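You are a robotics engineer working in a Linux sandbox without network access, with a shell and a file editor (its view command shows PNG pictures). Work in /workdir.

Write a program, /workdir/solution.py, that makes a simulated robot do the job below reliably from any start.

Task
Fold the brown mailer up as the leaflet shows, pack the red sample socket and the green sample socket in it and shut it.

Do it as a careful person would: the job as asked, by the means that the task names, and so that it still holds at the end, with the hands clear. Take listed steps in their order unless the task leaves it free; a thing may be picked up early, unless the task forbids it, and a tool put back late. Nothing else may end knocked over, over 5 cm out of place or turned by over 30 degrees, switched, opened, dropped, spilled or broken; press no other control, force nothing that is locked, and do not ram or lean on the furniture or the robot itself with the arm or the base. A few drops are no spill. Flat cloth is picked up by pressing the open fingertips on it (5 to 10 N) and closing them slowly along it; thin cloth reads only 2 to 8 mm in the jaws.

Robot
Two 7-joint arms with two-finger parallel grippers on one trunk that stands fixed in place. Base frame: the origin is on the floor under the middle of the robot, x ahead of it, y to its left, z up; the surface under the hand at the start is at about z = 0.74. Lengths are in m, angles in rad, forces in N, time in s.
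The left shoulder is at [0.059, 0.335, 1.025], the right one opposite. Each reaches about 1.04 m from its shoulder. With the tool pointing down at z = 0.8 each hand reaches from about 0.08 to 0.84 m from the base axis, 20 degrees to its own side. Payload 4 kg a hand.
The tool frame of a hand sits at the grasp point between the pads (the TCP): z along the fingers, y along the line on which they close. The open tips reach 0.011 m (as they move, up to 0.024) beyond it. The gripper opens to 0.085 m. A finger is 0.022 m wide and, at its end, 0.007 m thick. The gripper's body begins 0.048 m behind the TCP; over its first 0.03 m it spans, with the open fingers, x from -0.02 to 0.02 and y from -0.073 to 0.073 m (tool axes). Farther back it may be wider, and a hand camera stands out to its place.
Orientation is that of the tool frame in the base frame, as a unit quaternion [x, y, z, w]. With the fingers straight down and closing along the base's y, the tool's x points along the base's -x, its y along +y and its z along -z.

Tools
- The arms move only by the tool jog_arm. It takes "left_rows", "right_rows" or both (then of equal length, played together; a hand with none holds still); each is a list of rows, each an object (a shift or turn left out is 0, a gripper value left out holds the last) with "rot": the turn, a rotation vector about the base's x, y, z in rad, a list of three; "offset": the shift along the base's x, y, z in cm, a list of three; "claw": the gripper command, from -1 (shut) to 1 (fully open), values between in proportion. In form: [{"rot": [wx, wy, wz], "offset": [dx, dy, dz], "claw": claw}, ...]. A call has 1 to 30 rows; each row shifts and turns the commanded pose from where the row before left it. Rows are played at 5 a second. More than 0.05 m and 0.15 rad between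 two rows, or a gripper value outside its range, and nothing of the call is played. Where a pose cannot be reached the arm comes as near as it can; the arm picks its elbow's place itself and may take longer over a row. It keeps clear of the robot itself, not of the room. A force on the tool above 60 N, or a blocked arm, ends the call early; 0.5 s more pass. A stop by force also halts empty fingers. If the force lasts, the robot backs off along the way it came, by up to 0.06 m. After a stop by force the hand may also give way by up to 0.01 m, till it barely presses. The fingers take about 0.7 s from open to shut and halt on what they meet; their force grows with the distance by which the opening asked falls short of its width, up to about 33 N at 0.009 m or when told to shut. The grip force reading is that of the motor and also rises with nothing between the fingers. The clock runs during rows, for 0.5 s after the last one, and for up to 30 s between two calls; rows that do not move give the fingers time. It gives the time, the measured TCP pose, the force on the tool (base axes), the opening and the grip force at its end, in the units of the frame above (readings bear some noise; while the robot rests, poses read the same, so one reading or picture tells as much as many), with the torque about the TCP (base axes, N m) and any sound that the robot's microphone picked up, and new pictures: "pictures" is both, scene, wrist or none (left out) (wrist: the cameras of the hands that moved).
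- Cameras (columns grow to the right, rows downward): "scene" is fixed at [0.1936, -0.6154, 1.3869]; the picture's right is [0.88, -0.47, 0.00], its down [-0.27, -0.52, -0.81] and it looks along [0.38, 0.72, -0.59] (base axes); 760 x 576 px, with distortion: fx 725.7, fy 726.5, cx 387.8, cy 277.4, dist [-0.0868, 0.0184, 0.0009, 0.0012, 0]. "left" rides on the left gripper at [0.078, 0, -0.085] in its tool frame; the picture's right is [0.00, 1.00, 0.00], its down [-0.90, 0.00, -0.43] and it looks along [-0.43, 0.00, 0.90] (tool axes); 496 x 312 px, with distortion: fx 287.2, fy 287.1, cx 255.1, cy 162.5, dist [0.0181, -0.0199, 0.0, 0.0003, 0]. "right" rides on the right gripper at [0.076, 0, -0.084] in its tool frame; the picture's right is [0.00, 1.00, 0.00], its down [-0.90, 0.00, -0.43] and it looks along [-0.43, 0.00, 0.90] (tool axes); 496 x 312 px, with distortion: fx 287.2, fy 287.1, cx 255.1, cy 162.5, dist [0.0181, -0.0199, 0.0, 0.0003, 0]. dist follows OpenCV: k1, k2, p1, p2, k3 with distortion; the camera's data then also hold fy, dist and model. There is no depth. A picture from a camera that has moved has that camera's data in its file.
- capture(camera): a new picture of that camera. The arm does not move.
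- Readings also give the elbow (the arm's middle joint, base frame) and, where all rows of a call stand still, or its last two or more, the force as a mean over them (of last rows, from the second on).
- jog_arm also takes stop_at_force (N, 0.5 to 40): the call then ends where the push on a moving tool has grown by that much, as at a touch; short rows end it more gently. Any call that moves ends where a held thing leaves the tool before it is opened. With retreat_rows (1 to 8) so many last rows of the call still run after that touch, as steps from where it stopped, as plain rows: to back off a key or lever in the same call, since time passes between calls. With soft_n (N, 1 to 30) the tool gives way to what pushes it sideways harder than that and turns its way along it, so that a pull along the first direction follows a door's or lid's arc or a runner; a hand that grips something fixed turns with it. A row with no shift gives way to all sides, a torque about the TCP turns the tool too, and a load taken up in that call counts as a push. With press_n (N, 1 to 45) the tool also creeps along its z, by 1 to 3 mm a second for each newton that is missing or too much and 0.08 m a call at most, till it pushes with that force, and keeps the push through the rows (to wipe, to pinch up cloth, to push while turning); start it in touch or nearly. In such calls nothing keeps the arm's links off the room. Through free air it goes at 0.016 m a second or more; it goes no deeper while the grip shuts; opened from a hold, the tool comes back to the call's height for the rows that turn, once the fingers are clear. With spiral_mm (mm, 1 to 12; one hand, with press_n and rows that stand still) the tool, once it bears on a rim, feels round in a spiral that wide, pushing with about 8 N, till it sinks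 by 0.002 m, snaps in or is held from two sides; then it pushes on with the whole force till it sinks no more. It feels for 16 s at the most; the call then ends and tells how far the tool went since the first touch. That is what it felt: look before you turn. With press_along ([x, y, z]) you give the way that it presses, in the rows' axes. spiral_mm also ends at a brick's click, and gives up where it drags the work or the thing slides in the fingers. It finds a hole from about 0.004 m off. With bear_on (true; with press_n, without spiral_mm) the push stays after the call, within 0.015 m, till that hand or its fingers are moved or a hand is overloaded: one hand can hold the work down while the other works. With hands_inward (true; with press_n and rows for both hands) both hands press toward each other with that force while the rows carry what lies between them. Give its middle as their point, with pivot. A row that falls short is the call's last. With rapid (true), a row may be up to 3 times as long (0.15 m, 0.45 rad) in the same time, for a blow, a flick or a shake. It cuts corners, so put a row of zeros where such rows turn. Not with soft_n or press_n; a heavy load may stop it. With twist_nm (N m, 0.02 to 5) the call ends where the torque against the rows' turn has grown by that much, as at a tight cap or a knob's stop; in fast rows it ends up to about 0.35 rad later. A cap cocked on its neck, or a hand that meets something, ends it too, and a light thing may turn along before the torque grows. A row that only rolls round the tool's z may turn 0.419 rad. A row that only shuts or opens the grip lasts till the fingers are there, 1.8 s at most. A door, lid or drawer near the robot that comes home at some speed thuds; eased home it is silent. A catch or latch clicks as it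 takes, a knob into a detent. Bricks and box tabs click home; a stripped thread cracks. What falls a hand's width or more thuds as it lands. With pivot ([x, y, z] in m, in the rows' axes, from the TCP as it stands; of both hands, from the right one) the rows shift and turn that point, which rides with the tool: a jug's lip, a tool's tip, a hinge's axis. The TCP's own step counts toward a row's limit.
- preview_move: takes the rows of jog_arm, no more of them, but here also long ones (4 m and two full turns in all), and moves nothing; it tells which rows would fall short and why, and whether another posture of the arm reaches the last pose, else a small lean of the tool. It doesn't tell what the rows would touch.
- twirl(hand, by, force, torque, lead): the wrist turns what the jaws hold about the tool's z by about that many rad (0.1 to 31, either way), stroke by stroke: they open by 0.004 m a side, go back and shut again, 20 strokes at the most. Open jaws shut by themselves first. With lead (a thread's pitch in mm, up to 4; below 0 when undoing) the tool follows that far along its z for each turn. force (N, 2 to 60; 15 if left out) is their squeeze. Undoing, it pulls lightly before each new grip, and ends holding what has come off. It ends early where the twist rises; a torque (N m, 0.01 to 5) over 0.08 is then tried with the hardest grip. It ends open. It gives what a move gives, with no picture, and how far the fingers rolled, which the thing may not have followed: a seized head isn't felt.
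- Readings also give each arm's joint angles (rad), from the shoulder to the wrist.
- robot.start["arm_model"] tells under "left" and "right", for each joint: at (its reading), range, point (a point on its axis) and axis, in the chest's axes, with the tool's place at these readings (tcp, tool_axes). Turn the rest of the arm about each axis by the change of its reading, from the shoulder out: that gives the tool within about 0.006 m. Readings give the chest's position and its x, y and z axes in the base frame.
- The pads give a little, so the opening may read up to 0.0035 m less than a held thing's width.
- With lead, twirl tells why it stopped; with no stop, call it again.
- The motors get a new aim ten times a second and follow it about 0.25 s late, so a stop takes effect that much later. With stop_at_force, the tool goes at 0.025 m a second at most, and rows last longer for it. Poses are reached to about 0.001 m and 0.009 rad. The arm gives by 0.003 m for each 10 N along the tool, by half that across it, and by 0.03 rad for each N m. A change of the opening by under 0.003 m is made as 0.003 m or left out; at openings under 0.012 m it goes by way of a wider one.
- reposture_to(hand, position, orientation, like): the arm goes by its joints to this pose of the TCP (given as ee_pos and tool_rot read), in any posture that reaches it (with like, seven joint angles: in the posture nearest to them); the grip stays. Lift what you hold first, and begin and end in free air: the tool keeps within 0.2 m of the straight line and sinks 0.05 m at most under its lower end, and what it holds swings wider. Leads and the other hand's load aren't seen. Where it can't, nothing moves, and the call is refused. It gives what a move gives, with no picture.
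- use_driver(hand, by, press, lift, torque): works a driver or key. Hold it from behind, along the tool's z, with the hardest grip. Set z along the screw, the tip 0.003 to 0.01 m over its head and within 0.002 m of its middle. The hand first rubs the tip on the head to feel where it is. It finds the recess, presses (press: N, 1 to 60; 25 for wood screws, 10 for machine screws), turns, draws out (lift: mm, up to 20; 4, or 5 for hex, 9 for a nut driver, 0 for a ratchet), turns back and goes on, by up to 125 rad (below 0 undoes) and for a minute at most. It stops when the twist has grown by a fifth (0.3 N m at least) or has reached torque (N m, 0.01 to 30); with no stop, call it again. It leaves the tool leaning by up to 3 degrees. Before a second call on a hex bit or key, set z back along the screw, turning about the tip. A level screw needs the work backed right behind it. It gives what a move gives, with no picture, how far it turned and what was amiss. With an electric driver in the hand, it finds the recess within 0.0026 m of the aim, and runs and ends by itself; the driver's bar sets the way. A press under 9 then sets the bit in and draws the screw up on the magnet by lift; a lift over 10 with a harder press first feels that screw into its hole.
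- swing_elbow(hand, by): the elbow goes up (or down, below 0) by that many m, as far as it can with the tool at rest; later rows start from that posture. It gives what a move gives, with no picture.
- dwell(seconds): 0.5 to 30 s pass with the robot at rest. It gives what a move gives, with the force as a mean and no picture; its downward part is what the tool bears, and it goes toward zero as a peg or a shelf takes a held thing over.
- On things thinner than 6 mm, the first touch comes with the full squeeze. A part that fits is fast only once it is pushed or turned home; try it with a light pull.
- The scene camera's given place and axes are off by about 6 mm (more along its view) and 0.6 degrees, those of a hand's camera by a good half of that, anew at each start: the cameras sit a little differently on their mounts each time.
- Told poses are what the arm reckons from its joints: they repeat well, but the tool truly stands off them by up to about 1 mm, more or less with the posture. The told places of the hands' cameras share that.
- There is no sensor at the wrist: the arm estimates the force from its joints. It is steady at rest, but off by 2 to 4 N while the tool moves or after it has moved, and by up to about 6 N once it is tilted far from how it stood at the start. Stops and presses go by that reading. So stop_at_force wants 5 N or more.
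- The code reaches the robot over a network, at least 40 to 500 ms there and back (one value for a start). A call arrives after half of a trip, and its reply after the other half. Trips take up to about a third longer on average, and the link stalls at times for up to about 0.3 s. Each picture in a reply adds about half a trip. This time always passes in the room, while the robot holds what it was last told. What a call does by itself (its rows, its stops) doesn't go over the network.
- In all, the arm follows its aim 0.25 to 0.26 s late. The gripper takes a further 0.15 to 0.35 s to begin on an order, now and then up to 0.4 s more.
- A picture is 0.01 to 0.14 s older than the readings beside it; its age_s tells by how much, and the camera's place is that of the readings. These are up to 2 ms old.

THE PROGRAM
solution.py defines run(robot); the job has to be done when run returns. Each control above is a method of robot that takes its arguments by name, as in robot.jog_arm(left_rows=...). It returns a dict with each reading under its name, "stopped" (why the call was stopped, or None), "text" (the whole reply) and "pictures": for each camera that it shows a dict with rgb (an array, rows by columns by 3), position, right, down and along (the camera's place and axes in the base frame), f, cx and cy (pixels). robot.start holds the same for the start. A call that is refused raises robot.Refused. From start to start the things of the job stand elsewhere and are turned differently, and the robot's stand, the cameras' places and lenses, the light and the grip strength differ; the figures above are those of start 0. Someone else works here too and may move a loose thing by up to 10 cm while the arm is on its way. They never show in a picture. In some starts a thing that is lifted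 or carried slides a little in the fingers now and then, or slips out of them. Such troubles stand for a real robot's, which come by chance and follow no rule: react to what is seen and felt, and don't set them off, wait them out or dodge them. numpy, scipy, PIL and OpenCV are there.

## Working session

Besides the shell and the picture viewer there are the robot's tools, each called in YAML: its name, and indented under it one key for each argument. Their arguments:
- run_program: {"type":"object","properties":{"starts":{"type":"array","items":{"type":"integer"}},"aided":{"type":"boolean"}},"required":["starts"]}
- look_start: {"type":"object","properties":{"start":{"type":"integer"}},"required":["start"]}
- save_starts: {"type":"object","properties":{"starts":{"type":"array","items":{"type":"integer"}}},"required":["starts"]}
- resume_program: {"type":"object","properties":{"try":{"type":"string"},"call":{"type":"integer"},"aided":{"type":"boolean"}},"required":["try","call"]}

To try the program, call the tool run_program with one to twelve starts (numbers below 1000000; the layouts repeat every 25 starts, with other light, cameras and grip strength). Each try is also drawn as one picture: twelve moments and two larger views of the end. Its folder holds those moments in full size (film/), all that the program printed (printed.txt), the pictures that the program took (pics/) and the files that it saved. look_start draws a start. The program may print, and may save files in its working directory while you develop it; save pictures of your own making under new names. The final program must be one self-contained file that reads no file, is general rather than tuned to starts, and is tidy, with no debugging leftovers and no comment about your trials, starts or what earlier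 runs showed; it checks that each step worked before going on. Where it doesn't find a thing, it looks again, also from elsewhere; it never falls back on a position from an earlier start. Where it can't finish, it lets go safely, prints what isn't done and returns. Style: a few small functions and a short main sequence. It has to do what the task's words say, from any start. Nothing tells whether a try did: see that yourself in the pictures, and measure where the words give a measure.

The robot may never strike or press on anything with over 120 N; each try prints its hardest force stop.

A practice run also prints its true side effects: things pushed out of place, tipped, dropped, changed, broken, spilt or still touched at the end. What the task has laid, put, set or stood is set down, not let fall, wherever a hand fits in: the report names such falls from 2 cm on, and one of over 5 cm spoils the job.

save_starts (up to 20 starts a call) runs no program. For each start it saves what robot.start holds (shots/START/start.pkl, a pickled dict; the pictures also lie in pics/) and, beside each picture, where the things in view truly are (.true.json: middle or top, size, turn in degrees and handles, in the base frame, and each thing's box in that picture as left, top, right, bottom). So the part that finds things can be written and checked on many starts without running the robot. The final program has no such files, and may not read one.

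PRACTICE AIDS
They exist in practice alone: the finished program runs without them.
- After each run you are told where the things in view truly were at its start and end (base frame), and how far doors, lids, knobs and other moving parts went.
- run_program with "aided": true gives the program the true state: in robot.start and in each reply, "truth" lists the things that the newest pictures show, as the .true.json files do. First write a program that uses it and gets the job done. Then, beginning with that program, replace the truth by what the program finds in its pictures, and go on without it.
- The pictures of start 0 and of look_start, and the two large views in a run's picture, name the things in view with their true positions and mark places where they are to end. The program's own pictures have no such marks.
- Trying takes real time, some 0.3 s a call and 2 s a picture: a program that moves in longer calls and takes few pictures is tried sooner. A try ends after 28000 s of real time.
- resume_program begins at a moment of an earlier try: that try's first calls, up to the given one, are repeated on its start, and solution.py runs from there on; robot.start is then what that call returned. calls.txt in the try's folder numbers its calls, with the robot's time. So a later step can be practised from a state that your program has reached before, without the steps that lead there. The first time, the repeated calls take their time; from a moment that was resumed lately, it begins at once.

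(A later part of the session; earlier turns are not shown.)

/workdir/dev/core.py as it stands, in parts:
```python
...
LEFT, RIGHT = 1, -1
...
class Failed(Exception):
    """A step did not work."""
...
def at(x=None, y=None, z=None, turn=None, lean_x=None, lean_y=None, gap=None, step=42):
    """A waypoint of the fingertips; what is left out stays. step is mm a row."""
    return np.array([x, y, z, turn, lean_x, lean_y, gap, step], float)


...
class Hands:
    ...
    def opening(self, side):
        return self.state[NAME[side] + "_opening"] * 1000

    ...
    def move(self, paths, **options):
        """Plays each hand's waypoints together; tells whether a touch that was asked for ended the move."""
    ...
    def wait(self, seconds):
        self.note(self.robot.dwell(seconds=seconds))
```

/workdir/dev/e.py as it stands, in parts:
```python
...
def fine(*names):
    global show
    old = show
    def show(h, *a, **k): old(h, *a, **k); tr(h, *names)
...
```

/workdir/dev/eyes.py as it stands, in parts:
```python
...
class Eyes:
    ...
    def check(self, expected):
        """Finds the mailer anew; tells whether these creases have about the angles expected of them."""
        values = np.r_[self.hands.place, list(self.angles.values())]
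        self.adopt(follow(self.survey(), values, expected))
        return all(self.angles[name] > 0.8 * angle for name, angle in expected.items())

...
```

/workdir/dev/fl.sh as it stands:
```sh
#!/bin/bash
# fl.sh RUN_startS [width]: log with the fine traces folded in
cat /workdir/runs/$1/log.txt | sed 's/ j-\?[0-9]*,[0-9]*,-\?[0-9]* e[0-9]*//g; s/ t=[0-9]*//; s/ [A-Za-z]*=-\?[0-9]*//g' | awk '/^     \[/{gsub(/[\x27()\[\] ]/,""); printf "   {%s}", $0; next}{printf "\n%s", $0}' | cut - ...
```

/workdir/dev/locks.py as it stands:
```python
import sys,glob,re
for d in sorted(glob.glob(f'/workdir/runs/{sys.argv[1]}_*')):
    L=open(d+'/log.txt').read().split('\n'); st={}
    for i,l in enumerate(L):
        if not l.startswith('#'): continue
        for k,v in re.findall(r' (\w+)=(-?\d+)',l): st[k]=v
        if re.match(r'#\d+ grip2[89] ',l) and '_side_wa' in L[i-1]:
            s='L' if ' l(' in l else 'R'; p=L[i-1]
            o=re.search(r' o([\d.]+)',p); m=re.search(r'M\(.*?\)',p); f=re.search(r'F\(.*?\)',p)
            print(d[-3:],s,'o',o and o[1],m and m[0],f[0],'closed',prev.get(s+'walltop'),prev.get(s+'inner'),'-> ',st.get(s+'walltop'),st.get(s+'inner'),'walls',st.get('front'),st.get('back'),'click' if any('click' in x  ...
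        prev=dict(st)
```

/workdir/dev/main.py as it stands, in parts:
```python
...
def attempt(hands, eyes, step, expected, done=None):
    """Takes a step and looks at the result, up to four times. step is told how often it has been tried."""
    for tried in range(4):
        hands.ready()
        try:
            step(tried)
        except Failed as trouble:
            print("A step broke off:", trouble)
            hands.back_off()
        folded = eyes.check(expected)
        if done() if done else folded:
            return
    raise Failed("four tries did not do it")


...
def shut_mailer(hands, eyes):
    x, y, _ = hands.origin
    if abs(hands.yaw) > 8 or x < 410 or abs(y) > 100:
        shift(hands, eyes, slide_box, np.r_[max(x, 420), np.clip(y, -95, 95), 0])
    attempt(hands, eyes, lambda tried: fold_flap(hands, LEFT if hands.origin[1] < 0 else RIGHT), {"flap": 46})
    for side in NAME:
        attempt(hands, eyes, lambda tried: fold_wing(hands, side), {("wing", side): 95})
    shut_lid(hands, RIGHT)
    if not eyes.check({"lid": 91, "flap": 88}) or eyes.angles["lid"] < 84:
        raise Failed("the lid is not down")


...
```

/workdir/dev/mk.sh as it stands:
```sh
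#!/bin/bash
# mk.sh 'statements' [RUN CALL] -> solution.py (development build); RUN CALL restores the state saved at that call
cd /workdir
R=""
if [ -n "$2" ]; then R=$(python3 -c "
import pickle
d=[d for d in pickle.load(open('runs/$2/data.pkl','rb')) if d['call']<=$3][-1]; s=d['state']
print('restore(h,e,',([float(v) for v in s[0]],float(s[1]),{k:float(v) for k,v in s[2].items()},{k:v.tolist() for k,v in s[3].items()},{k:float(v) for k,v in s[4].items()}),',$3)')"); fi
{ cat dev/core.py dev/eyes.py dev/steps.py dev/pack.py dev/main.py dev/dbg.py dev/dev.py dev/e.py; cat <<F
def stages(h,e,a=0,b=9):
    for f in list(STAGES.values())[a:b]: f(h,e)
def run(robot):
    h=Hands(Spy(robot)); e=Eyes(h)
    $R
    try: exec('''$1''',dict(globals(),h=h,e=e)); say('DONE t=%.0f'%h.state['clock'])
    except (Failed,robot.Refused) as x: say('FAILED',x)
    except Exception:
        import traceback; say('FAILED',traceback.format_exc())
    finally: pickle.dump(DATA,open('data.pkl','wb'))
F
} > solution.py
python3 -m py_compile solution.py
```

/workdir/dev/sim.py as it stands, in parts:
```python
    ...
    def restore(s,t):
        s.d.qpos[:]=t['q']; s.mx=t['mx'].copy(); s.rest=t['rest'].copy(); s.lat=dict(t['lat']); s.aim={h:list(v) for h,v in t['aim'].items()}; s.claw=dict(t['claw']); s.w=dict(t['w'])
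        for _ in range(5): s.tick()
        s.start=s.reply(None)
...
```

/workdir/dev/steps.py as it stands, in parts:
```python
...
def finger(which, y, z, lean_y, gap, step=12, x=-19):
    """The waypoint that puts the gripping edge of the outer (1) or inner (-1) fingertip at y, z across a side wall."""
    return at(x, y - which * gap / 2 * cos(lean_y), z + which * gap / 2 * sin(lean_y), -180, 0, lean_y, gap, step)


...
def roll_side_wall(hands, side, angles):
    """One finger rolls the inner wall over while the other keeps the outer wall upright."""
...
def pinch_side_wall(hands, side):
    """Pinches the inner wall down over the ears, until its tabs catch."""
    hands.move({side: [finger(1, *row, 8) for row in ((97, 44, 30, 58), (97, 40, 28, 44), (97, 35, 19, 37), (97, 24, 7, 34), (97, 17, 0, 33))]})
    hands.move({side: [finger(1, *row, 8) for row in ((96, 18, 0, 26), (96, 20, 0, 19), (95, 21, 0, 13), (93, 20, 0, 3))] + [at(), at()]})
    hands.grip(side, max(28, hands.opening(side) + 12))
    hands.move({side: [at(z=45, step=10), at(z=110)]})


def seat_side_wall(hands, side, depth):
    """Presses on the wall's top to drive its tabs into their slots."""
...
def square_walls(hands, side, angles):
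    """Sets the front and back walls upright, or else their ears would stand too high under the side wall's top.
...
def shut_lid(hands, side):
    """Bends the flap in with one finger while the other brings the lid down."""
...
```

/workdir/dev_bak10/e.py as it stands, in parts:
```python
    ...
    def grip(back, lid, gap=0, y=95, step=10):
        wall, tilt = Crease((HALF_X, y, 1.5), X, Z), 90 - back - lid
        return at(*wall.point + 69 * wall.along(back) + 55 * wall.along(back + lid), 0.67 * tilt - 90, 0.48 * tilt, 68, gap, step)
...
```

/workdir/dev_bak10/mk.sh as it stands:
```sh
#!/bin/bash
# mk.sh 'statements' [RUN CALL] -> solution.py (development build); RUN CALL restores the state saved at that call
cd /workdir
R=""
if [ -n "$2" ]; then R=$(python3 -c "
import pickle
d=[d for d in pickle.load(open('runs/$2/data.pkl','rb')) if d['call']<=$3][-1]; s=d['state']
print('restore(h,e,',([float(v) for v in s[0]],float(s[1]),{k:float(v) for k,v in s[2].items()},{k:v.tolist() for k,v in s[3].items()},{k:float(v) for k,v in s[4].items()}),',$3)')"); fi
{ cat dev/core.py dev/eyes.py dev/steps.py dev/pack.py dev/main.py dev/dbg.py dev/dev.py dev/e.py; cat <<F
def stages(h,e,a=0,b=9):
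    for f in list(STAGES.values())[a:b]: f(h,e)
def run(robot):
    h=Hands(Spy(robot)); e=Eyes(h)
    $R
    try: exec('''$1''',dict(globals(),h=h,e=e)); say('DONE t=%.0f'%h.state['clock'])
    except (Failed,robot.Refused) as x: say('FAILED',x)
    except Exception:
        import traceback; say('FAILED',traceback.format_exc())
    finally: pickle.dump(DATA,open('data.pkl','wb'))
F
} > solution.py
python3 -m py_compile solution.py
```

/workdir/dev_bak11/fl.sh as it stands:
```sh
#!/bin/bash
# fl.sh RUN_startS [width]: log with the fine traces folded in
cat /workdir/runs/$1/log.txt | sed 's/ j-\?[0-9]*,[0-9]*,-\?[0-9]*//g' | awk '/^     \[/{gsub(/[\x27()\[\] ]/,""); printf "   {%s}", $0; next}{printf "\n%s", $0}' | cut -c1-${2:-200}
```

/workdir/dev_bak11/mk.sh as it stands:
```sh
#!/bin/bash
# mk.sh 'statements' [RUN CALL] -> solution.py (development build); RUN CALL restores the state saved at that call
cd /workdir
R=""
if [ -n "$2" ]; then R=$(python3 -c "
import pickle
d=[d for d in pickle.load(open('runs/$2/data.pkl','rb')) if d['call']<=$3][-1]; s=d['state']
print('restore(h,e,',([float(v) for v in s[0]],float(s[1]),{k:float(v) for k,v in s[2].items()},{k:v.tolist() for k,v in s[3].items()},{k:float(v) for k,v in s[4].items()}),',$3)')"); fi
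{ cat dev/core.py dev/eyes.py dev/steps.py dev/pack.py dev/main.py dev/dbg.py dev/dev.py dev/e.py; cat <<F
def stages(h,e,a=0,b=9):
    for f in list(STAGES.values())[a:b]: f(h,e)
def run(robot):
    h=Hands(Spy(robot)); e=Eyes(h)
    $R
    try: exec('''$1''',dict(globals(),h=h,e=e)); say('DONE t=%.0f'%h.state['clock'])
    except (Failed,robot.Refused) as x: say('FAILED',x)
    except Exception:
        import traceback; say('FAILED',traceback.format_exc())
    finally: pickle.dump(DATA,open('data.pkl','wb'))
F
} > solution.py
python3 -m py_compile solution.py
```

```bash
cd /workdir; dev/fl.sh 058_start216 | tail -n +8
```

```text
#182 e_walls r(58,53,135) F(2,-1,3) o2.7 M(-1,4,2|-0,1)    {back,88.7,front,92.5,Linner,8.5,Louter,38.7,Lwalltop,1.3}
#183 e_walls l(-77,52,131) F(0,1,-0) M(-2,3,2|-0,0)    {back,88.2,front,85.9}
#184 side_wal l(-19,119,91) F(3,1,0) M(-2,2,2|1,0)    {back,87.7,Linner,11.5,Louter,87.6,Lwalltop,4.5}
#185 side_wal l(-19,72,59) F(2,0,2) M(-3,1,1|1,0)    {back,87.7,front,85.9,Linner,20.6,Louter,89.5,Lwalltop,69.8}
#186 wait M(-3,1,1|1,0)    {back,87.7,front,85.9,Linner,20.6,Louter,89.4,Lwalltop,70.0}
#187  l(-19,80,17) F(1,-0,2) M(-3,2,1|1,0)    {back,87.7,front,85.9,Linner,56.2,Louter,90.1,Lwalltop,98.7}
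#188  l(-19,83,18) F(0,1,1) M(-3,1,2|1,0)    {back,87.6,front,85.9,Linner,67.6,Louter,89.2,Lwalltop,94.9}
#189  l(-19,86,20) F(0,0,-0) o23.1 M(-3,3,3|1,1)    {back,87.7,front,85.9,Linner,76.0,Louter,89.1,Lwalltop,89.0}
#190  l(-20,88,21) F(-0,1,1) o17.6 M(-3,2,3|1,1)    {back,87.5,front,85.9,Linner,94.3,Louter,89.3,Lwalltop,76.5}
#191  l(-20,91,20) F(-1,1,-0) o9.2 M(-3,2,2|1,0)    {back,87.2,front,85.9,Linner,109.2,Louter,90.1,Lwalltop,70.9}
#192 wait M(-3,1,2|1,0)    {back,87.2,front,85.9,Linner,109.2,Louter,90.2,Lwalltop,70.9}
#193 grip28 l(-20,91,21) F(-1,-0,0) M(-3,1,2|1,0)    {back,87.2,front,85.9,Linner,103.2,Louter,89.7,Lwalltop,76.0}
#194  l(-19,91,12) F(-0,0,0) M(-3,1,2|1,0)    {back,87.2,front,85.9,Linner,102.8,Louter,89.7,Lwalltop,76.4}
#195 grip0 l(-20,91,12) F(-0,2,1) o9.2 M(-3,1,2|1,0)    {back,87.1,front,85.9,Linner,103.2,Louter,90.0,Lwalltop,77.1}
#196 wait M(-3,1,2|1,0)    {back,87.1,front,85.9,Linner,103.2,Louter,90.0,Lwalltop,77.1}
#197 grip28 l(-20,91,12) F(-0,1,0) M(-3,1,2|1,0)    {back,87.1,front,85.9,Linner,101.9,Louter,89.7,Lwalltop,77.4}
#198  l(17,90,12) F(-4,0,1) M(4,5,3|-3,1)    {back,87.0,front,85.9,Linner,101.7,Louter,89.7,Lwalltop,77.5}
#199 grip0 l(17,92,11) F(-5,2,1) o10.1 M(5,3,2|-2,1)    {back,86.8,front,85.9,Linner,101.7,Louter,90.1,Lwalltop,78.6}
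#200 wait M(5,3,2|-2,1)    {back,86.8,front,85.9,Linner,101.7,Louter,90.0,Lwalltop,78.7}
#201 grip28 l(17,91,12) F(-4,1,0) M(6,4,2|-3,0)    {back,86.8,front,85.8,Linner,100.6,Louter,89.7,Lwalltop,78.7}
#202  l(19,91,110) F(-2,1,-1) M(-0,6,3|-1,1)    {back,86.9,Linner,100.6,Louter,89.7,Lwalltop,78.7}
#203 side_wal l(-15,89,110) F(1,-0,0) M(-3,4,2|-0,1)    {back,87.2,front,85.8,Linner,100.5,Louter,89.7,Lwalltop,78.7}
#204 grip0 l(-15,89,110) F(1,-0,0) M(-3,4,2|-0,1)    {back,87.2,front,85.8,Linner,100.5,Louter,89.7,Lwalltop,78.7}
#205 side_wal l(-15,87,70) F(-3,1,18) M(-3,4,1|-0,0) heard: click, click   {back,87.3,front,87.4,Linner,87.0,Louter,90.4,Lwalltop,93.4}
#206 wait M(-3,3,1|-0,0)    {back,87.3,front,87.5,Linner,86.8,Louter,90.4,Lwalltop,93.6}
#207 side_wal l(-15,89,120) F(-0,-0,-1) M(-3,3,2|-0,0)    {back,87.4,Linner,86.8,Louter,89.6,Lwalltop,92.6}
DONE
```

```bash
cd /workdir; cat >> dev/e.py <<'E'
def exp8(h, e, side=LEFT):
    angles = e.angles
    square_walls(h, side, angles); roll_side_wall(h, side, angles)
    fine('Lwalltop','Linner','Louter','front','back')
    h.move({side: [finger(1, *row, 8) for row in ((97, 44, 30, 58), (97, 40, 28, 44), (97, 35, 19, 37), (97, 24, 7, 34), (97, 17, 0, 33))]})
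    h.move({side: [finger(1, *row, 8) for row in ((96, 18, 0, 26), (96, 20, 0, 19), (95, 21, 0, 13), (93, 20, 0, 3))] + [at(), at()]})
    h.grip(side, 22)
    h.move({side: [at(z=11, step=5)]})
    h.grip(side, 0); h.wait(1); h.grip(side, 28)
    h.move({side: [at(z=45, step=10), at(z=110)]})
    seat_side_wall(h, side, 62)
E
dev/mk.sh 'h.ready(); exp8(h,e)' 056_start216 174
```

```text
(no output)
```

resume_program:
  try: "056_start216"
  call: 174
  aided: true

```text
start 216: the program ran to its end; ended at 498 s after 25 calls; force stops 0; side effects: sample box lid is still touched; sample box right dust is still touched; picture: runs/059_start216/film.png
truly, at the start (base frame, m): brown mailer middle [0.449, -0.037, 0.741], turned -94.0 degrees; red sample socket middle [0.595, 0.258, 0.768], turned 153.0 degrees; brown mailer inside top [0.453, -0.038, 0.743], turned -94.0 degrees; green sample socket middle [0.601, -0.26, 0.768], turned 128.0 degrees; socket lid middle [0.597, -0.263, 0.794], turned to -0.0 degrees (shut 0.0, open 115.0); socket lid middle [0.593, 0.255, 0.794], turned to -0.0 degrees (shut 0.0, open 115.0); brown mailer left inner wall middle [0.463, 0.165, 0.741], turned to 0.0 degrees (shut 90.0, open 0.0); brown mailer right wall top middle [0.438, -0.203, 0.741], turned to 0.0 degrees (shut 90.0, open 0.0); brown mailer left wall top middle [0.461, 0.128, 0.741], turned to 0.0 degrees (shut 90.0, open 0.0); brown mailer right back ear middle [0.529, -0.157, 0.741], turned to 0.0 degrees (shut 90.0, open 0.0); brown mailer right inner wall middle [0.436, -0.24, 0.741], turned to 0.0 degrees (shut 90.0, open 0.0); brown mailer right outer wall middle [0.441, -0.165, 0.741], turned to -0.0 degrees (shut 90.0, open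 0.0); brown mailer left outer wall middle [0.458, 0.09, 0.741], turned to -0.0 degrees (shut 90.0, open 0.0); brown mailer left back ear middle [0.544, 0.07, 0.741], turned to 0.0 degrees (shut 90.0, open 0.0); caged glass middle [0.563, -0.395, 0.794], turned 0.0 degrees; brown mailer right lid wing middle [0.617, -0.156, 0.741], turned to 0.0 degrees (shut 90.0, open 0.0)
truly, at the end (base frame, m): brown mailer middle [0.463, -0.037, 0.742], turned -99.0 degrees; red sample socket middle [0.595, 0.258, 0.768], turned 153.0 degrees; brown mailer inside top [0.467, -0.037, 0.743], turned -99.0 degrees; green sample socket middle [0.601, -0.26, 0.768], turned 128.0 degrees; brown mailer right lid wing middle [0.505, -0.153, 0.862], turned to -0.1 degrees (shut 90.0, open 0.0); brown mailer left wall top middle [0.478, 0.052, 0.812], turned to 69.4 degrees (shut 90.0, open 0.0); brown mailer left lid wing middle [0.54, 0.06, 0.862], turned to -0.0 degrees (shut 90.0, open 0.0); brown mailer lid middle [0.522, -0.046, 0.863], turned to -0.5 degrees (shut 90.0, open 0.0); brown mailer tuck flap middle [0.526, -0.047, 0.946], turned to 0.9 degrees (shut 90.0, open 0.0); brown mailer left inner wall middle [0.477, 0.048, 0.779], turned to 109.2 degrees (shut 90.0, open 0.0); brown mailer left outer wall middle [0.479, 0.055, 0.776], turned to 89.9 degrees (shut 90.0, open 0.0); brown mailer left front ear middle [0.446, 0.058, 0.776], turned to 89.5 degrees (shut 90.0, open 0.0); brown mailer left back ear middle [0.509, 0.047, 0.776], turned to 89.5 degrees (shut 90.0, open 0.0); brown mailer right back ear middle [0.479, -0.133, 0.776], turned to 84.8 degrees (shut 90.0, open 0.0); brown mailer back wall middle [0.518, -0.046, 0.776], turned to 87.5 degrees (shut 90.0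, open 0.0); brown mailer right inner wall middle [0.434, -0.211, 0.813], turned to 8.2 degrees (shut 90.0, open 0.0)
truly, parts that move: socket lid turns from 0 (shut) to 115 (open) degrees: -0 at the start, -0 to -0 on the way, -0 at the end; socket lid turns from 0 (shut) to 115 (open) degrees: -0 at the start, -0 to -0 on the way, -0 at the end; brown mailer left inner wall turns from 90 (shut) to 0 (open) degrees: 0 at the start, 0 to 110.5 on the way, 109.2 at the end; brown mailer right wall top turns from 90 (shut) to 0 (open) degrees: 0 at the start, 0 to 1.3 on the way, 1.3 at the end; brown mailer left wall top turns from 90 (shut) to 0 (open) degrees: 0 at the start, 0 to 98.7 on the way, 69.4 at the end; brown mailer right back ear turns from 90 (shut) to 0 (open) degrees: 0 at the start, 0 to 84.9 on the way, 84.8 at the end; brown mailer right inner wall turns from 90 (shut) to 0 (open) degrees: 0 at the start, 0 to 8.3 on the way, 8.2 at the end; brown mailer right outer wall turns from 90 (shut) to 0 (open) degrees: -0 at the start, -0 to 38.4 on the way, 37.6 at the end
```

```bash
cd /workdir; dev/fl.sh 059_start216 | tail -n +12
```

```text
#186 wait M(-3,1,1|1,0) 
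#187  l(-19,80,17) F(1,-0,2) M(-3,2,1|1,0)    {back,87.7,front,85.9,Linner,56.2,Louter,90.1,Lwalltop,98.7}
#188  l(-19,92,20) F(-0,1,2) o10.5 M(-3,3,2|-0,0)    {back,87.6,front,85.9,Linner,109.2,Louter,89.9,Lwalltop,69.4}
#189 grip22 l(-19,91,20) F(0,-0,1) M(-3,2,2|1,0)    {back,87.6,front,85.9,Linner,109.7,Louter,89.9,Lwalltop,69.3}
#190  l(-19,91,12) F(0,1,0) M(-3,2,2|1,0)    {back,87.6,front,85.9,Linner,109.7,Louter,89.9,Lwalltop,69.3}
#191 grip0 l(-19,92,11) F(-0,3,-0) o9.2 M(-3,1,2|1,0)    {back,87.6,front,85.9,Linner,110.5,Louter,90.0,Lwalltop,69.6}
#192 wait M(-3,1,2|1,0)    {back,87.6,front,85.9,Linner,110.5,Louter,90.0,Lwalltop,69.6}
#193 grip28 l(-19,91,12) F(-0,1,-0) M(-3,1,2|1,0)    {back,87.6,front,85.9,Linner,109.4,Louter,89.9,Lwalltop,69.4}
#194  l(-19,91,111) F(1,1,0) M(-3,1,2|1,0)    {back,87.6,front,85.9,Linner,109.4,Louter,89.9,Lwalltop,69.4}
#195 side_wal l(-15,89,109) F(0,0,1) M(-3,1,2|1,0)    {back,87.6,front,85.9,Linner,109.4,Louter,89.9,Lwalltop,69.4}
#196 grip0 l(-15,89,109) F(0,-0,1) M(-3,1,2|1,0)    {back,87.6,front,85.9,Linner,109.3,Louter,89.9,Lwalltop,69.4}
#197 side_wal l(-15,89,73) F(-3,4,22) M(-3,1,1|1,0)    {back,87.6,front,85.9,Linner,109.5,Louter,90.3,Lwalltop,69.2}
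#198 wait M(-3,1,1|1,0)    {back,87.6,front,85.9,Linner,109.5,Louter,90.3,Lwalltop,69.2}
#199 side_wal l(-15,89,121) F(-0,0,0) M(-3,1,2|1,0)    {back,87.5,Linner,109.2,Louter,89.9,Lwalltop,69.4}
DONE
```

```bash
cd /workdir; cat >> dev/e.py <<'E'
def exp9(h, e, side=LEFT):
    angles = e.angles
    square_walls(h, side, angles); roll_side_wall(h, side, angles)
    fine('Lwalltop','Linner','Louter','front','back')
    h.move({side: [finger(1, *row, 8) for row in ((97, 44, 30, 58), (97, 40, 28, 44), (97, 35, 19, 37), (97, 24, 7, 34), (97, 17, 0, 33))]})
    h.move({side: [finger(1, *row, 8) for row in ((96, 18, 0, 26), (96, 20, 0, 19), (95, 21, 0, 13), (93, 20, 0, 3))] + [at(), at()]})
    h.grip(side, 22)
    h.move({side: [at(z=14, step=5)]})
    h.grip(side, 0)
    h.move({side: [at(z=10, step=2)]})
    h.move({side: [at(z=6, step=2)]})
    h.wait(1); h.grip(side, 28)
    h.move({side: [at(z=45, step=10), at(z=110)]})
    seat_side_wall(h, side, 62)
E
dev/mk.sh 'h.ready(); exp9(h,e)' 056_start216 174
```

```text
(no output)
```

resume_program:
  try: "056_start216"
  call: 174
  aided: true

```text
start 216: the program ran to its end; ended at 503 s after 27 calls; force stops 0; side effects: sample box lid is still touched; sample box right dust is still touched; picture: runs/060_start216/film.png
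truly, at the start (base frame, m): brown mailer middle [0.449, -0.037, 0.741], turned -94.0 degrees; red sample socket middle [0.595, 0.258, 0.768], turned 153.0 degrees; brown mailer inside top [0.453, -0.038, 0.743], turned -94.0 degrees; green sample socket middle [0.601, -0.26, 0.768], turned 128.0 degrees; socket lid middle [0.597, -0.263, 0.794], turned to -0.0 degrees (shut 0.0, open 115.0); socket lid middle [0.593, 0.255, 0.794], turned to -0.0 degrees (shut 0.0, open 115.0); brown mailer left inner wall middle [0.463, 0.165, 0.741], turned to 0.0 degrees (shut 90.0, open 0.0); brown mailer right wall top middle [0.438, -0.203, 0.741], turned to 0.0 degrees (shut 90.0, open 0.0); brown mailer left wall top middle [0.461, 0.128, 0.741], turned to 0.0 degrees (shut 90.0, open 0.0); brown mailer right back ear middle [0.529, -0.157, 0.741], turned to 0.0 degrees (shut 90.0, open 0.0); brown mailer right inner wall middle [0.436, -0.24, 0.741], turned to 0.0 degrees (shut 90.0, open 0.0); brown mailer right outer wall middle [0.441, -0.165, 0.741], turned to -0.0 degrees (shut 90.0, open 0.0); brown mailer left outer wall middle [0.458, 0.09, 0.741], turned to -0.0 degrees (shut 90.0, open 0.0); brown mailer left back ear middle [0.544, 0.07, 0.741], turned to 0.0 degrees (shut 90.0, open 0.0); caged glass middle [0.563, -0.395, 0.794], turned 0.0 degrees; brown mailer right lid wing middle [0.617, -0.156, 0.741], turned to 0.0 degrees (shut 90.0, open 0.0)
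truly, at the end (base frame, m): brown mailer middle [0.463, -0.036, 0.742], turned -99.0 degrees; red sample socket middle [0.595, 0.258, 0.768], turned 153.0 degrees; brown mailer inside top [0.467, -0.037, 0.744], turned -99.0 degrees; green sample socket middle [0.601, -0.26, 0.768], turned 128.0 degrees; brown mailer right lid wing middle [0.505, -0.152, 0.862], turned to 0.1 degrees (shut 90.0, open 0.0); brown mailer left wall top middle [0.479, 0.053, 0.811], turned to 86.6 degrees (shut 90.0, open 0.0); brown mailer left lid wing middle [0.541, 0.06, 0.862], turned to -0.0 degrees (shut 90.0, open 0.0); brown mailer lid middle [0.523, -0.046, 0.863], turned to 0.5 degrees (shut 90.0, open 0.0); brown mailer tuck flap middle [0.527, -0.047, 0.946], turned to 0.9 degrees (shut 90.0, open 0.0); brown mailer left inner wall middle [0.478, 0.049, 0.778], turned to 92.8 degrees (shut 90.0, open 0.0); brown mailer left outer wall middle [0.479, 0.056, 0.777], turned to 89.6 degrees (shut 90.0, open 0.0); brown mailer left front ear middle [0.447, 0.058, 0.776], turned to 89.5 degrees (shut 90.0, open 0.0); brown mailer left back ear middle [0.51, 0.048, 0.776], turned to 89.5 degrees (shut 90.0, open 0.0); brown mailer right back ear middle [0.48, -0.132, 0.776], turned to 84.8 degrees (shut 90.0, open 0.0); brown mailer back wall middle [0.518, -0.045, 0.776], turned to 87.2 degrees (shut 90.0, open 0.0); brown mailer right inner wall middle [0.435, -0.21, 0.813], turned to 8.2 degrees (shut 90.0, open 0.0)
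truly, parts that move: socket lid turns from 0 (shut) to 115 (open) degrees: -0 at the start, -0 to -0 on the way, -0 at the end; socket lid turns from 0 (shut) to 115 (open) degrees: -0 at the start, -0 to -0 on the way, -0 at the end; brown mailer left inner wall turns from 90 (shut) to 0 (open) degrees: 0 at the start, 0 to 110.2 on the way, 92.8 at the end; brown mailer right wall top turns from 90 (shut) to 0 (open) degrees: 0 at the start, 0 to 1.3 on the way, 1.3 at the end; brown mailer left wall top turns from 90 (shut) to 0 (open) degrees: 0 at the start, 0 to 98.4 on the way, 86.6 at the end; brown mailer right back ear turns from 90 (shut) to 0 (open) degrees: 0 at the start, 0 to 84.9 on the way, 84.8 at the end; brown mailer right inner wall turns from 90 (shut) to 0 (open) degrees: 0 at the start, 0 to 8.3 on the way, 8.2 at the end; brown mailer right outer wall turns from 90 (shut) to 0 (open) degrees: -0 at the start, -0 to 38.4 on the way, 37.4 at the end
```

```bash
cd /workdir; dev/fl.sh 060_start216 | tail -n +13
```

```text
#187  l(-19,80,18) F(0,-1,2) M(-3,2,1|1,0)    {back,86.8,front,85.9,Linner,56.2,Louter,89.9,Lwalltop,98.4}
#188  l(-19,92,20) F(-1,1,-0) o10.5 M(-3,2,2|1,0)    {back,86.7,front,85.9,Linner,109.7,Louter,89.9,Lwalltop,69.2}
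#189 grip22 l(-20,92,21) F(-0,-0,-0) M(-3,2,2|1,0)    {back,86.7,front,85.9,Linner,109.7,Louter,89.9,Lwalltop,69.3}
#190  l(-19,92,14) F(-0,1,1) M(-3,2,2|1,0)    {back,86.7,front,85.9,Linner,109.7,Louter,89.9,Lwalltop,69.3}
#191 grip0 l(-19,92,14) F(-0,2,0) o9.2 M(-3,2,2|1,0)    {back,86.6,front,85.8,Linner,110.2,Louter,90.0,Lwalltop,69.9}
#192  l(-19,92,14) F(-3,2,8) o9.2 M(-3,2,1|1,0)    {back,86.6,front,85.8,Linner,110.0,Louter,90.0,Lwalltop,70.0}
#193  l(-19,92,14) F(-4,4,16) o9.2 M(-3,2,1|1,0)    {back,86.6,front,85.8,Linner,109.6,Louter,90.0,Lwalltop,70.5}
#194 wait M(-3,2,1|1,0)    {back,86.6,front,85.8,Linner,108.6,Louter,90.0,Lwalltop,71.6}
#195 grip28 l(-19,92,15) F(-1,1,0) M(-3,2,2|1,0)    {back,86.5,front,85.8,Linner,105.7,Louter,89.8,Lwalltop,73.5}
#196  l(-19,92,112) F(0,1,1) M(-3,2,2|1,0)    {back,86.4,front,85.8,Linner,105.1,Louter,89.8,Lwalltop,74.0}
#197 side_wal l(-15,89,109) F(-2,1,1) M(-3,2,2|1,0)    {back,86.4,front,85.8,Linner,105.0,Louter,89.8,Lwalltop,74.2}
#198 grip0 l(-15,89,109) F(-1,1,1) M(-3,2,2|1,0)    {back,86.4,front,85.8,Linner,104.8,Louter,89.8,Lwalltop,74.4}
#199 side_wal l(-15,88,71) F(-1,2,18) M(-3,2,1|1,0) heard: click, click   {back,86.6,front,87.2,Linner,92.8,Louter,90.4,Lwalltop,87.6}
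#200 wait M(-3,2,1|1,0)    {back,86.7,front,87.3,Linner,92.8,Louter,90.4,Lwalltop,87.6}
#201 side_wal l(-15,89,120) F(1,0,-0) M(-3,2,2|1,1)    {back,87.2,Linner,92.8,Louter,89.6,Lwalltop,86.6}
DONE
```

```bash
cd /workdir; python3 - <<'E'
p='dev/steps.py'; s=open(p).read()
s=s.replace('''    """Pinches the inner wall down over the ears, until its tabs catch."""''','''    """Pinches the inner wall down over the ears, then takes it lower and draws it down until its tabs catch."""''')
s=s.replace('''    hands.grip(side, max(28, hands.opening(side) + 12))
    hands.move({side: [at(z=45, step=10), at(z=110)]})''','''    if hands.opening(side) < 13:
        hands.grip(side, 22)
        hands.move({side: [at(z=14, step=5)]})
        hands.grip(side, 0)
        hands.move({side: [at(z=5, step=2)]})
        hands.wait(2)
    hands.grip(side, max(28, hands.opening(side) + 12))
    hands.move({side: [at(z=45, step=10), at(z=110)]})''')
open(p,'w').write(s)
p='dev/main.py'; s=open(p).read()
s=s.replace('''up to four times. step''','''up to five times. step''').replace('range(4)','range(5)').replace('four tries did','five tries did')
s=s.replace('''    shut_lid(hands, RIGHT)
    if not eyes.check({"lid": 91, "flap": 88}) or eyes.angles["lid"] < 84:
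        raise Failed("the lid is not down")
''','''    attempt(hands, eyes, lambda tried: shut_lid(hands, RIGHT), {"lid": 91, "flap": 88}, lambda: eyes.angles["lid"] > 84)
''')
open(p,'w').write(s)
E
grep -h "LOOK.*shut_lid" runs/056_*/log.txt runs/048_*/log.txt | grep -oE "lid=[0-9]+" | sort | uniq -c; dev/mk.sh 'stages(h,e)'
```

```text
      1 lid=88
      5 lid=89
      6 lid=90
      3 lid=91
      4 lid=92
      1 lid=93
```

run_program:
  starts: [201,202,204,205,207,210,213,220,221,222,223,224]
  aided: true

```text
start 201: the program ran to its end; ended at 795 s after 346 calls; force stops 0; side effects: none; picture: runs/061_start201/film.png
truly, at the start (base frame, m): brown mailer middle [0.349, 0.032, 0.741], turned -97.0 degrees; red sample socket middle [0.615, 0.235, 0.768], turned -149.0 degrees; brown mailer inside top [0.353, 0.031, 0.743], turned -97.0 degrees; green sample socket middle [0.591, -0.215, 0.768], turned -58.0 degrees; socket lid middle [0.618, 0.231, 0.794], turned to -0.0 degrees (shut 0.0, open 115.0); socket lid middle [0.595, -0.213, 0.794], turned to -0.0 degrees (shut 0.0, open 115.0); caged glass middle [0.463, -0.345, 0.794], turned 0.0 degrees; brown mailer left lid wing middle [0.536, 0.118, 0.741], turned to 0.0 degrees (shut 90.0, open 0.0); brown mailer left back ear middle [0.449, 0.135, 0.741], turned to 0.0 degrees (shut 90.0, open 0.0); brown mailer right lid wing middle [0.51, -0.096, 0.741], turned to 0.0 degrees (shut 90.0, open 0.0); brown mailer right back ear middle [0.422, -0.092, 0.741], turned to 0.0 degrees (shut 90.0, open 0.0); brown mailer left inner wall middle [0.373, 0.233, 0.741], turned to 0.0 degrees (shut 90.0, open 0.0); brown mailer left wall top middle [0.369, 0.196, 0.741],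 turned to 0.0 degrees (shut 90.0, open 0.0); yellow plug middle [0.444, 0.392, 0.746], turned 90.0 degrees; brown mailer right inner wall middle [0.325, -0.17, 0.741], turned to 0.0 degrees (shut 90.0, open 0.0); brown mailer left outer wall middle [0.364, 0.159, 0.741], turned to -0.0 degrees (shut 90.0, open 0.0)
truly, at the end (base frame, m): brown mailer right wall top middle [0.409, -0.059, 0.811], turned to 90.3 degrees (shut 90.0, open 0.0); brown mailer left wall top middle [0.432, 0.12, 0.81], turned to 92.1 degrees (shut 90.0, open 0.0); brown mailer right lid wing middle [0.412, -0.05, 0.783], turned to 92.6 degrees (shut 90.0, open 0.0); brown mailer left lid wing middle [0.432, 0.11, 0.783], turned to 94.2 degrees (shut 90.0, open 0.0); brown mailer right outer wall middle [0.409, -0.062, 0.776], turned to 89.6 degrees (shut 90.0, open 0.0); brown mailer left outer wall middle [0.432, 0.124, 0.776], turned to 89.6 degrees (shut 90.0, open 0.0); brown mailer right inner wall middle [0.41, -0.055, 0.777], turned to 89.1 degrees (shut 90.0, open 0.0); brown mailer left inner wall middle [0.431, 0.117, 0.776], turned to 87.3 degrees (shut 90.0, open 0.0); brown mailer lid middle [0.421, 0.031, 0.808], turned to 91.4 degrees (shut 90.0, open 0.0); brown mailer front wall middle [0.366, 0.038, 0.776], turned to 89.3 degrees (shut 90.0, open 0.0); brown mailer tuck flap middle [0.369, 0.037, 0.775], turned to 88.2 degrees (shut 90.0, open 0.0); brown mailer back wall middle [0.473, 0.024, 0.776], turned to 91.1 degrees (shut 90.0, open 0.0); caged glass middle [0.463, -0.345, 0.794], turned 0.0 degrees; yellow plug middle [0.444, 0.392, 0.746], turned 90.0 degrees; green plug middle [0.392, 0.392, 0.746], turned 90.0 degrees; thumb nut middle [0.313, -0.325, 0.747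], turned -90.0 degrees
truly, parts that move: socket lid turns from 0 (shut) to 115 (open) degrees: -0 at the start, -0 to -0 on the way, -0 at the end; socket lid turns from 0 (shut) to 115 (open) degrees: -0 at the start, -0 to -0 on the way, -0 at the end; brown mailer left lid wing turns from 90 (shut) to 0 (open) degrees: 0 at the start, -0.9 to 172 on the way, 94.2 at the end; brown mailer left back ear turns from 90 (shut) to 0 (open) degrees: 0 at the start, -30.2 to 145.8 on the way, 89.5 at the end; brown mailer right lid wing turns from 90 (shut) to 0 (open) degrees: 0 at the start, -1 to 168.8 on the way, 92.6 at the end; brown mailer right back ear turns from 90 (shut) to 0 (open) degrees: 0 at the start, -30.2 to 144.8 on the way, 89.5 at the end; brown mailer left inner wall turns from 90 (shut) to 0 (open) degrees: 0 at the start, 0 to 109.6 on the way, 87.3 at the end; brown mailer left wall top turns from 90 (shut) to 0 (open) degrees: 0 at the start, -0.7 to 96.9 on the way, 92.1 at the end

start 202: the program ran to its end; ended at 817 s after 356 calls; force stops 0; side effects: none; picture: runs/061_start202/film.png
truly, at the start (base frame, m): brown mailer middle [0.396, 0.013, 0.741], turned -101.0 degrees; red sample socket middle [0.65, 0.269, 0.768], turned -33.0 degrees; brown mailer inside top [0.4, 0.013, 0.743], turned -101.0 degrees; green sample socket middle [0.564, -0.221, 0.768], turned 143.0 degrees; socket lid middle [0.561, -0.224, 0.794], turned to -0.0 degrees (shut 0.0, open 115.0); caged glass middle [0.513, -0.345, 0.794], turned 0.0 degrees; brown mailer right back ear middle [0.461, -0.115, 0.741], turned to 0.0 degrees (shut 90.0, open 0.0); brown mailer right lid wing middle [0.548, -0.125, 0.741], turned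 to 0.0 degrees (shut 90.0, open 0.0); thumb nut middle [0.363, -0.325, 0.747], turned -90.0 degrees; brown mailer right inner wall middle [0.358, -0.186, 0.741], turned to 0.0 degrees (shut 90.0, open 0.0); socket lid middle [0.652, 0.272, 0.794], turned to -0.0 degrees (shut 0.0, open 115.0); brown mailer right wall top middle [0.365, -0.149, 0.741], turned to 0.0 degrees (shut 90.0, open 0.0); brown mailer left back ear middle [0.503, 0.109, 0.741], turned to 0.0 degrees (shut 90.0, open 0.0); brown mailer left inner wall middle [0.434, 0.213, 0.741], turned to 0.0 degrees (shut 90.0, open 0.0); brown mailer right outer wall middle [0.372, -0.112, 0.741], turned to -0.0 degrees (shut 90.0, open 0.0); brown mailer left wall top middle [0.427, 0.176, 0.741], turned to 0.0 degrees (shut 90.0, open 0.0)
truly, at the end (base frame, m): brown mailer right wall top middle [0.429, -0.078, 0.81], turned to 92.2 degrees (shut 90.0, open 0.0); brown mailer left wall top middle [0.445, 0.102, 0.81], turned to 90.7 degrees (shut 90.0, open 0.0); brown mailer right lid wing middle [0.431, -0.068, 0.783], turned to 93.6 degrees (shut 90.0, open 0.0); brown mailer left lid wing middle [0.446, 0.093, 0.783], turned to 93.1 degrees (shut 90.0, open 0.0); brown mailer right outer wall middle [0.428, -0.081, 0.776], turned to 89.6 degrees (shut 90.0, open 0.0); brown mailer left outer wall middle [0.445, 0.106, 0.776], turned to 89.6 degrees (shut 90.0, open 0.0); brown mailer right inner wall middle [0.429, -0.074, 0.776], turned to 87.2 degrees (shut 90.0, open 0.0); brown mailer left inner wall middle [0.444, 0.098, 0.776], turned to 88.7 degrees (shut 90.0, open 0.0); brown mailer lid middle [0.437, 0.012, 0.808], turned to 91.4 degrees (shut 90.0, open 0.0); brown mailer front wall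 middle [0.382, 0.017, 0.776], turned to 89.3 degrees (shut 90.0, open 0.0); brown mailer back wall middle [0.49, 0.008, 0.776], turned to 91.1 degrees (shut 90.0, open 0.0); brown mailer tuck flap middle [0.385, 0.017, 0.775], turned to 88.2 degrees (shut 90.0, open 0.0); caged glass middle [0.513, -0.345, 0.794], turned 0.0 degrees; thumb nut middle [0.363, -0.325, 0.747], turned -90.0 degrees; green plug middle [0.442, 0.392, 0.746], turned 90.0 degrees; red plug middle [0.39, 0.392, 0.746], turned 90.0 degrees
truly, parts that move: socket lid turns from 0 (shut) to 115 (open) degrees: -0 at the start, -0 to -0 on the way, -0 at the end; brown mailer right back ear turns from 90 (shut) to 0 (open) degrees: 0 at the start, -29.9 to 148.4 on the way, 89.5 at the end; brown mailer right lid wing turns from 90 (shut) to 0 (open) degrees: 0 at the start, -1.3 to 168.9 on the way, 93.6 at the end; brown mailer right inner wall turns from 90 (shut) to 0 (open) degrees: 0 at the start, 0 to 110.3 on the way, 87.2 at the end; socket lid turns from 0 (shut) to 115 (open) degrees: -0 at the start, -0 to -0 on the way, -0 at the end; brown mailer right wall top turns from 90 (shut) to 0 (open) degrees: 0 at the start, 0 to 98.5 on the way, 92.2 at the end; brown mailer left back ear turns from 90 (shut) to 0 (open) degrees: 0 at the start, -29.9 to 145 on the way, 90 at the end; brown mailer left inner wall turns from 90 (shut) to 0 (open) degrees: 0 at the start, 0 to 109 on the way, 88.7 at the end

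start 204: the program ran to its end; ended at 1143 s after 410 calls; force stops 0; side effects: none; picture: runs/061_start204/film.png
truly, at the start (base frame, m): brown mailer middle [0.327, 0.096, 0.741], turned -94.0 degrees; red sample socket middle [0.451, 0.312, 0.768], turned 171.0 degrees; brown mailer inside top [0.331, 0.096, 0.743], turned -94.0 degrees; green sample socket middle [0.465, -0.138, 0.768], turned 105.0 degrees; socket lid middle [0.461, -0.139, 0.794], turned to -0.0 degrees (shut 0.0, open 115.0); socket lid middle [0.45, 0.308, 0.794], turned to -0.0 degrees (shut 0.0, open 115.0); brown mailer right back ear middle [0.406, -0.023, 0.741], turned to 0.0 degrees (shut 90.0, open 0.0); brown mailer right outer wall middle [0.318, -0.032, 0.741], turned to -0.0 degrees (shut 90.0, open 0.0); brown mailer right wall top middle [0.316, -0.069, 0.741], turned to 0.0 degrees (shut 90.0, open 0.0); brown mailer right inner wall middle [0.313, -0.106, 0.741], turned to 0.0 degrees (shut 90.0, open 0.0); brown mailer right lid wing middle [0.494, -0.023, 0.741], turned to 0.0 degrees (shut 90.0, open 0.0); brown mailer back wall middle [0.415, 0.09, 0.741], turned to -0.0 degrees (shut 90.0, open 0.0); brown mailer right front ear middle [0.232, -0.012, 0.741], turned to -0.0 degrees (shut 90.0, open 0.0); brown mailer lid middle [0.502, 0.084, 0.741], turned to -0.0 degrees (shut 90.0, open 0.0); brown mailer left back ear middle [0.421, 0.204, 0.741], turned to 0.0 degrees (shut 90.0, open 0.0); brown mailer front wall middle [0.239, 0.102, 0.741], turned to 0.0 degrees (shut 90.0, open 0.0)
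truly, at the end (base frame, m): brown mailer right wall top middle [0.42, 0.003, 0.81], turned to 91.2 degrees (shut 90.0, open 0.0); brown mailer left wall top middle [0.422, 0.183, 0.81], turned to 92.0 degrees (shut 90.0, open 0.0); brown mailer right lid wing middle [0.422, 0.013, 0.783], turned to 94.7 degrees (shut 90.0, open 0.0); brown mailer left lid wing middle [0.424, 0.173, 0.783], turned to 93.8 degrees (shut 90.0, open 0.0); brown mailer right outer wall middle [0.42, -0.001, 0.776], turned to 89.6 degrees (shut 90.0, open 0.0); brown mailer left outer wall middle [0.423, 0.186, 0.776], turned to 89.6 degrees (shut 90.0, open 0.0); brown mailer right inner wall middle [0.42, 0.006, 0.776], turned to 88.2 degrees (shut 90.0, open 0.0); brown mailer left inner wall middle [0.422, 0.179, 0.776], turned to 87.4 degrees (shut 90.0, open 0.0); brown mailer lid middle [0.421, 0.093, 0.808], turned to 91.4 degrees (shut 90.0, open 0.0); brown mailer front wall middle [0.367, 0.094, 0.776], turned to 89.3 degrees (shut 90.0, open 0.0); brown mailer tuck flap middle [0.37, 0.094, 0.775], turned to 88.2 degrees (shut 90.0, open 0.0); brown mailer back wall middle [0.474, 0.092, 0.776], turned to 91.1 degrees (shut 90.0, open 0.0); caged glass middle [0.413, -0.295, 0.794], turned 0.0 degrees; yellow plug middle [0.394, 0.442, 0.746], turned 90.0 degrees; green plug middle [0.342, 0.442, 0.746], turned 90.0 degrees; red plug middle [0.29, 0.442, 0.746], turned 90.0 degrees
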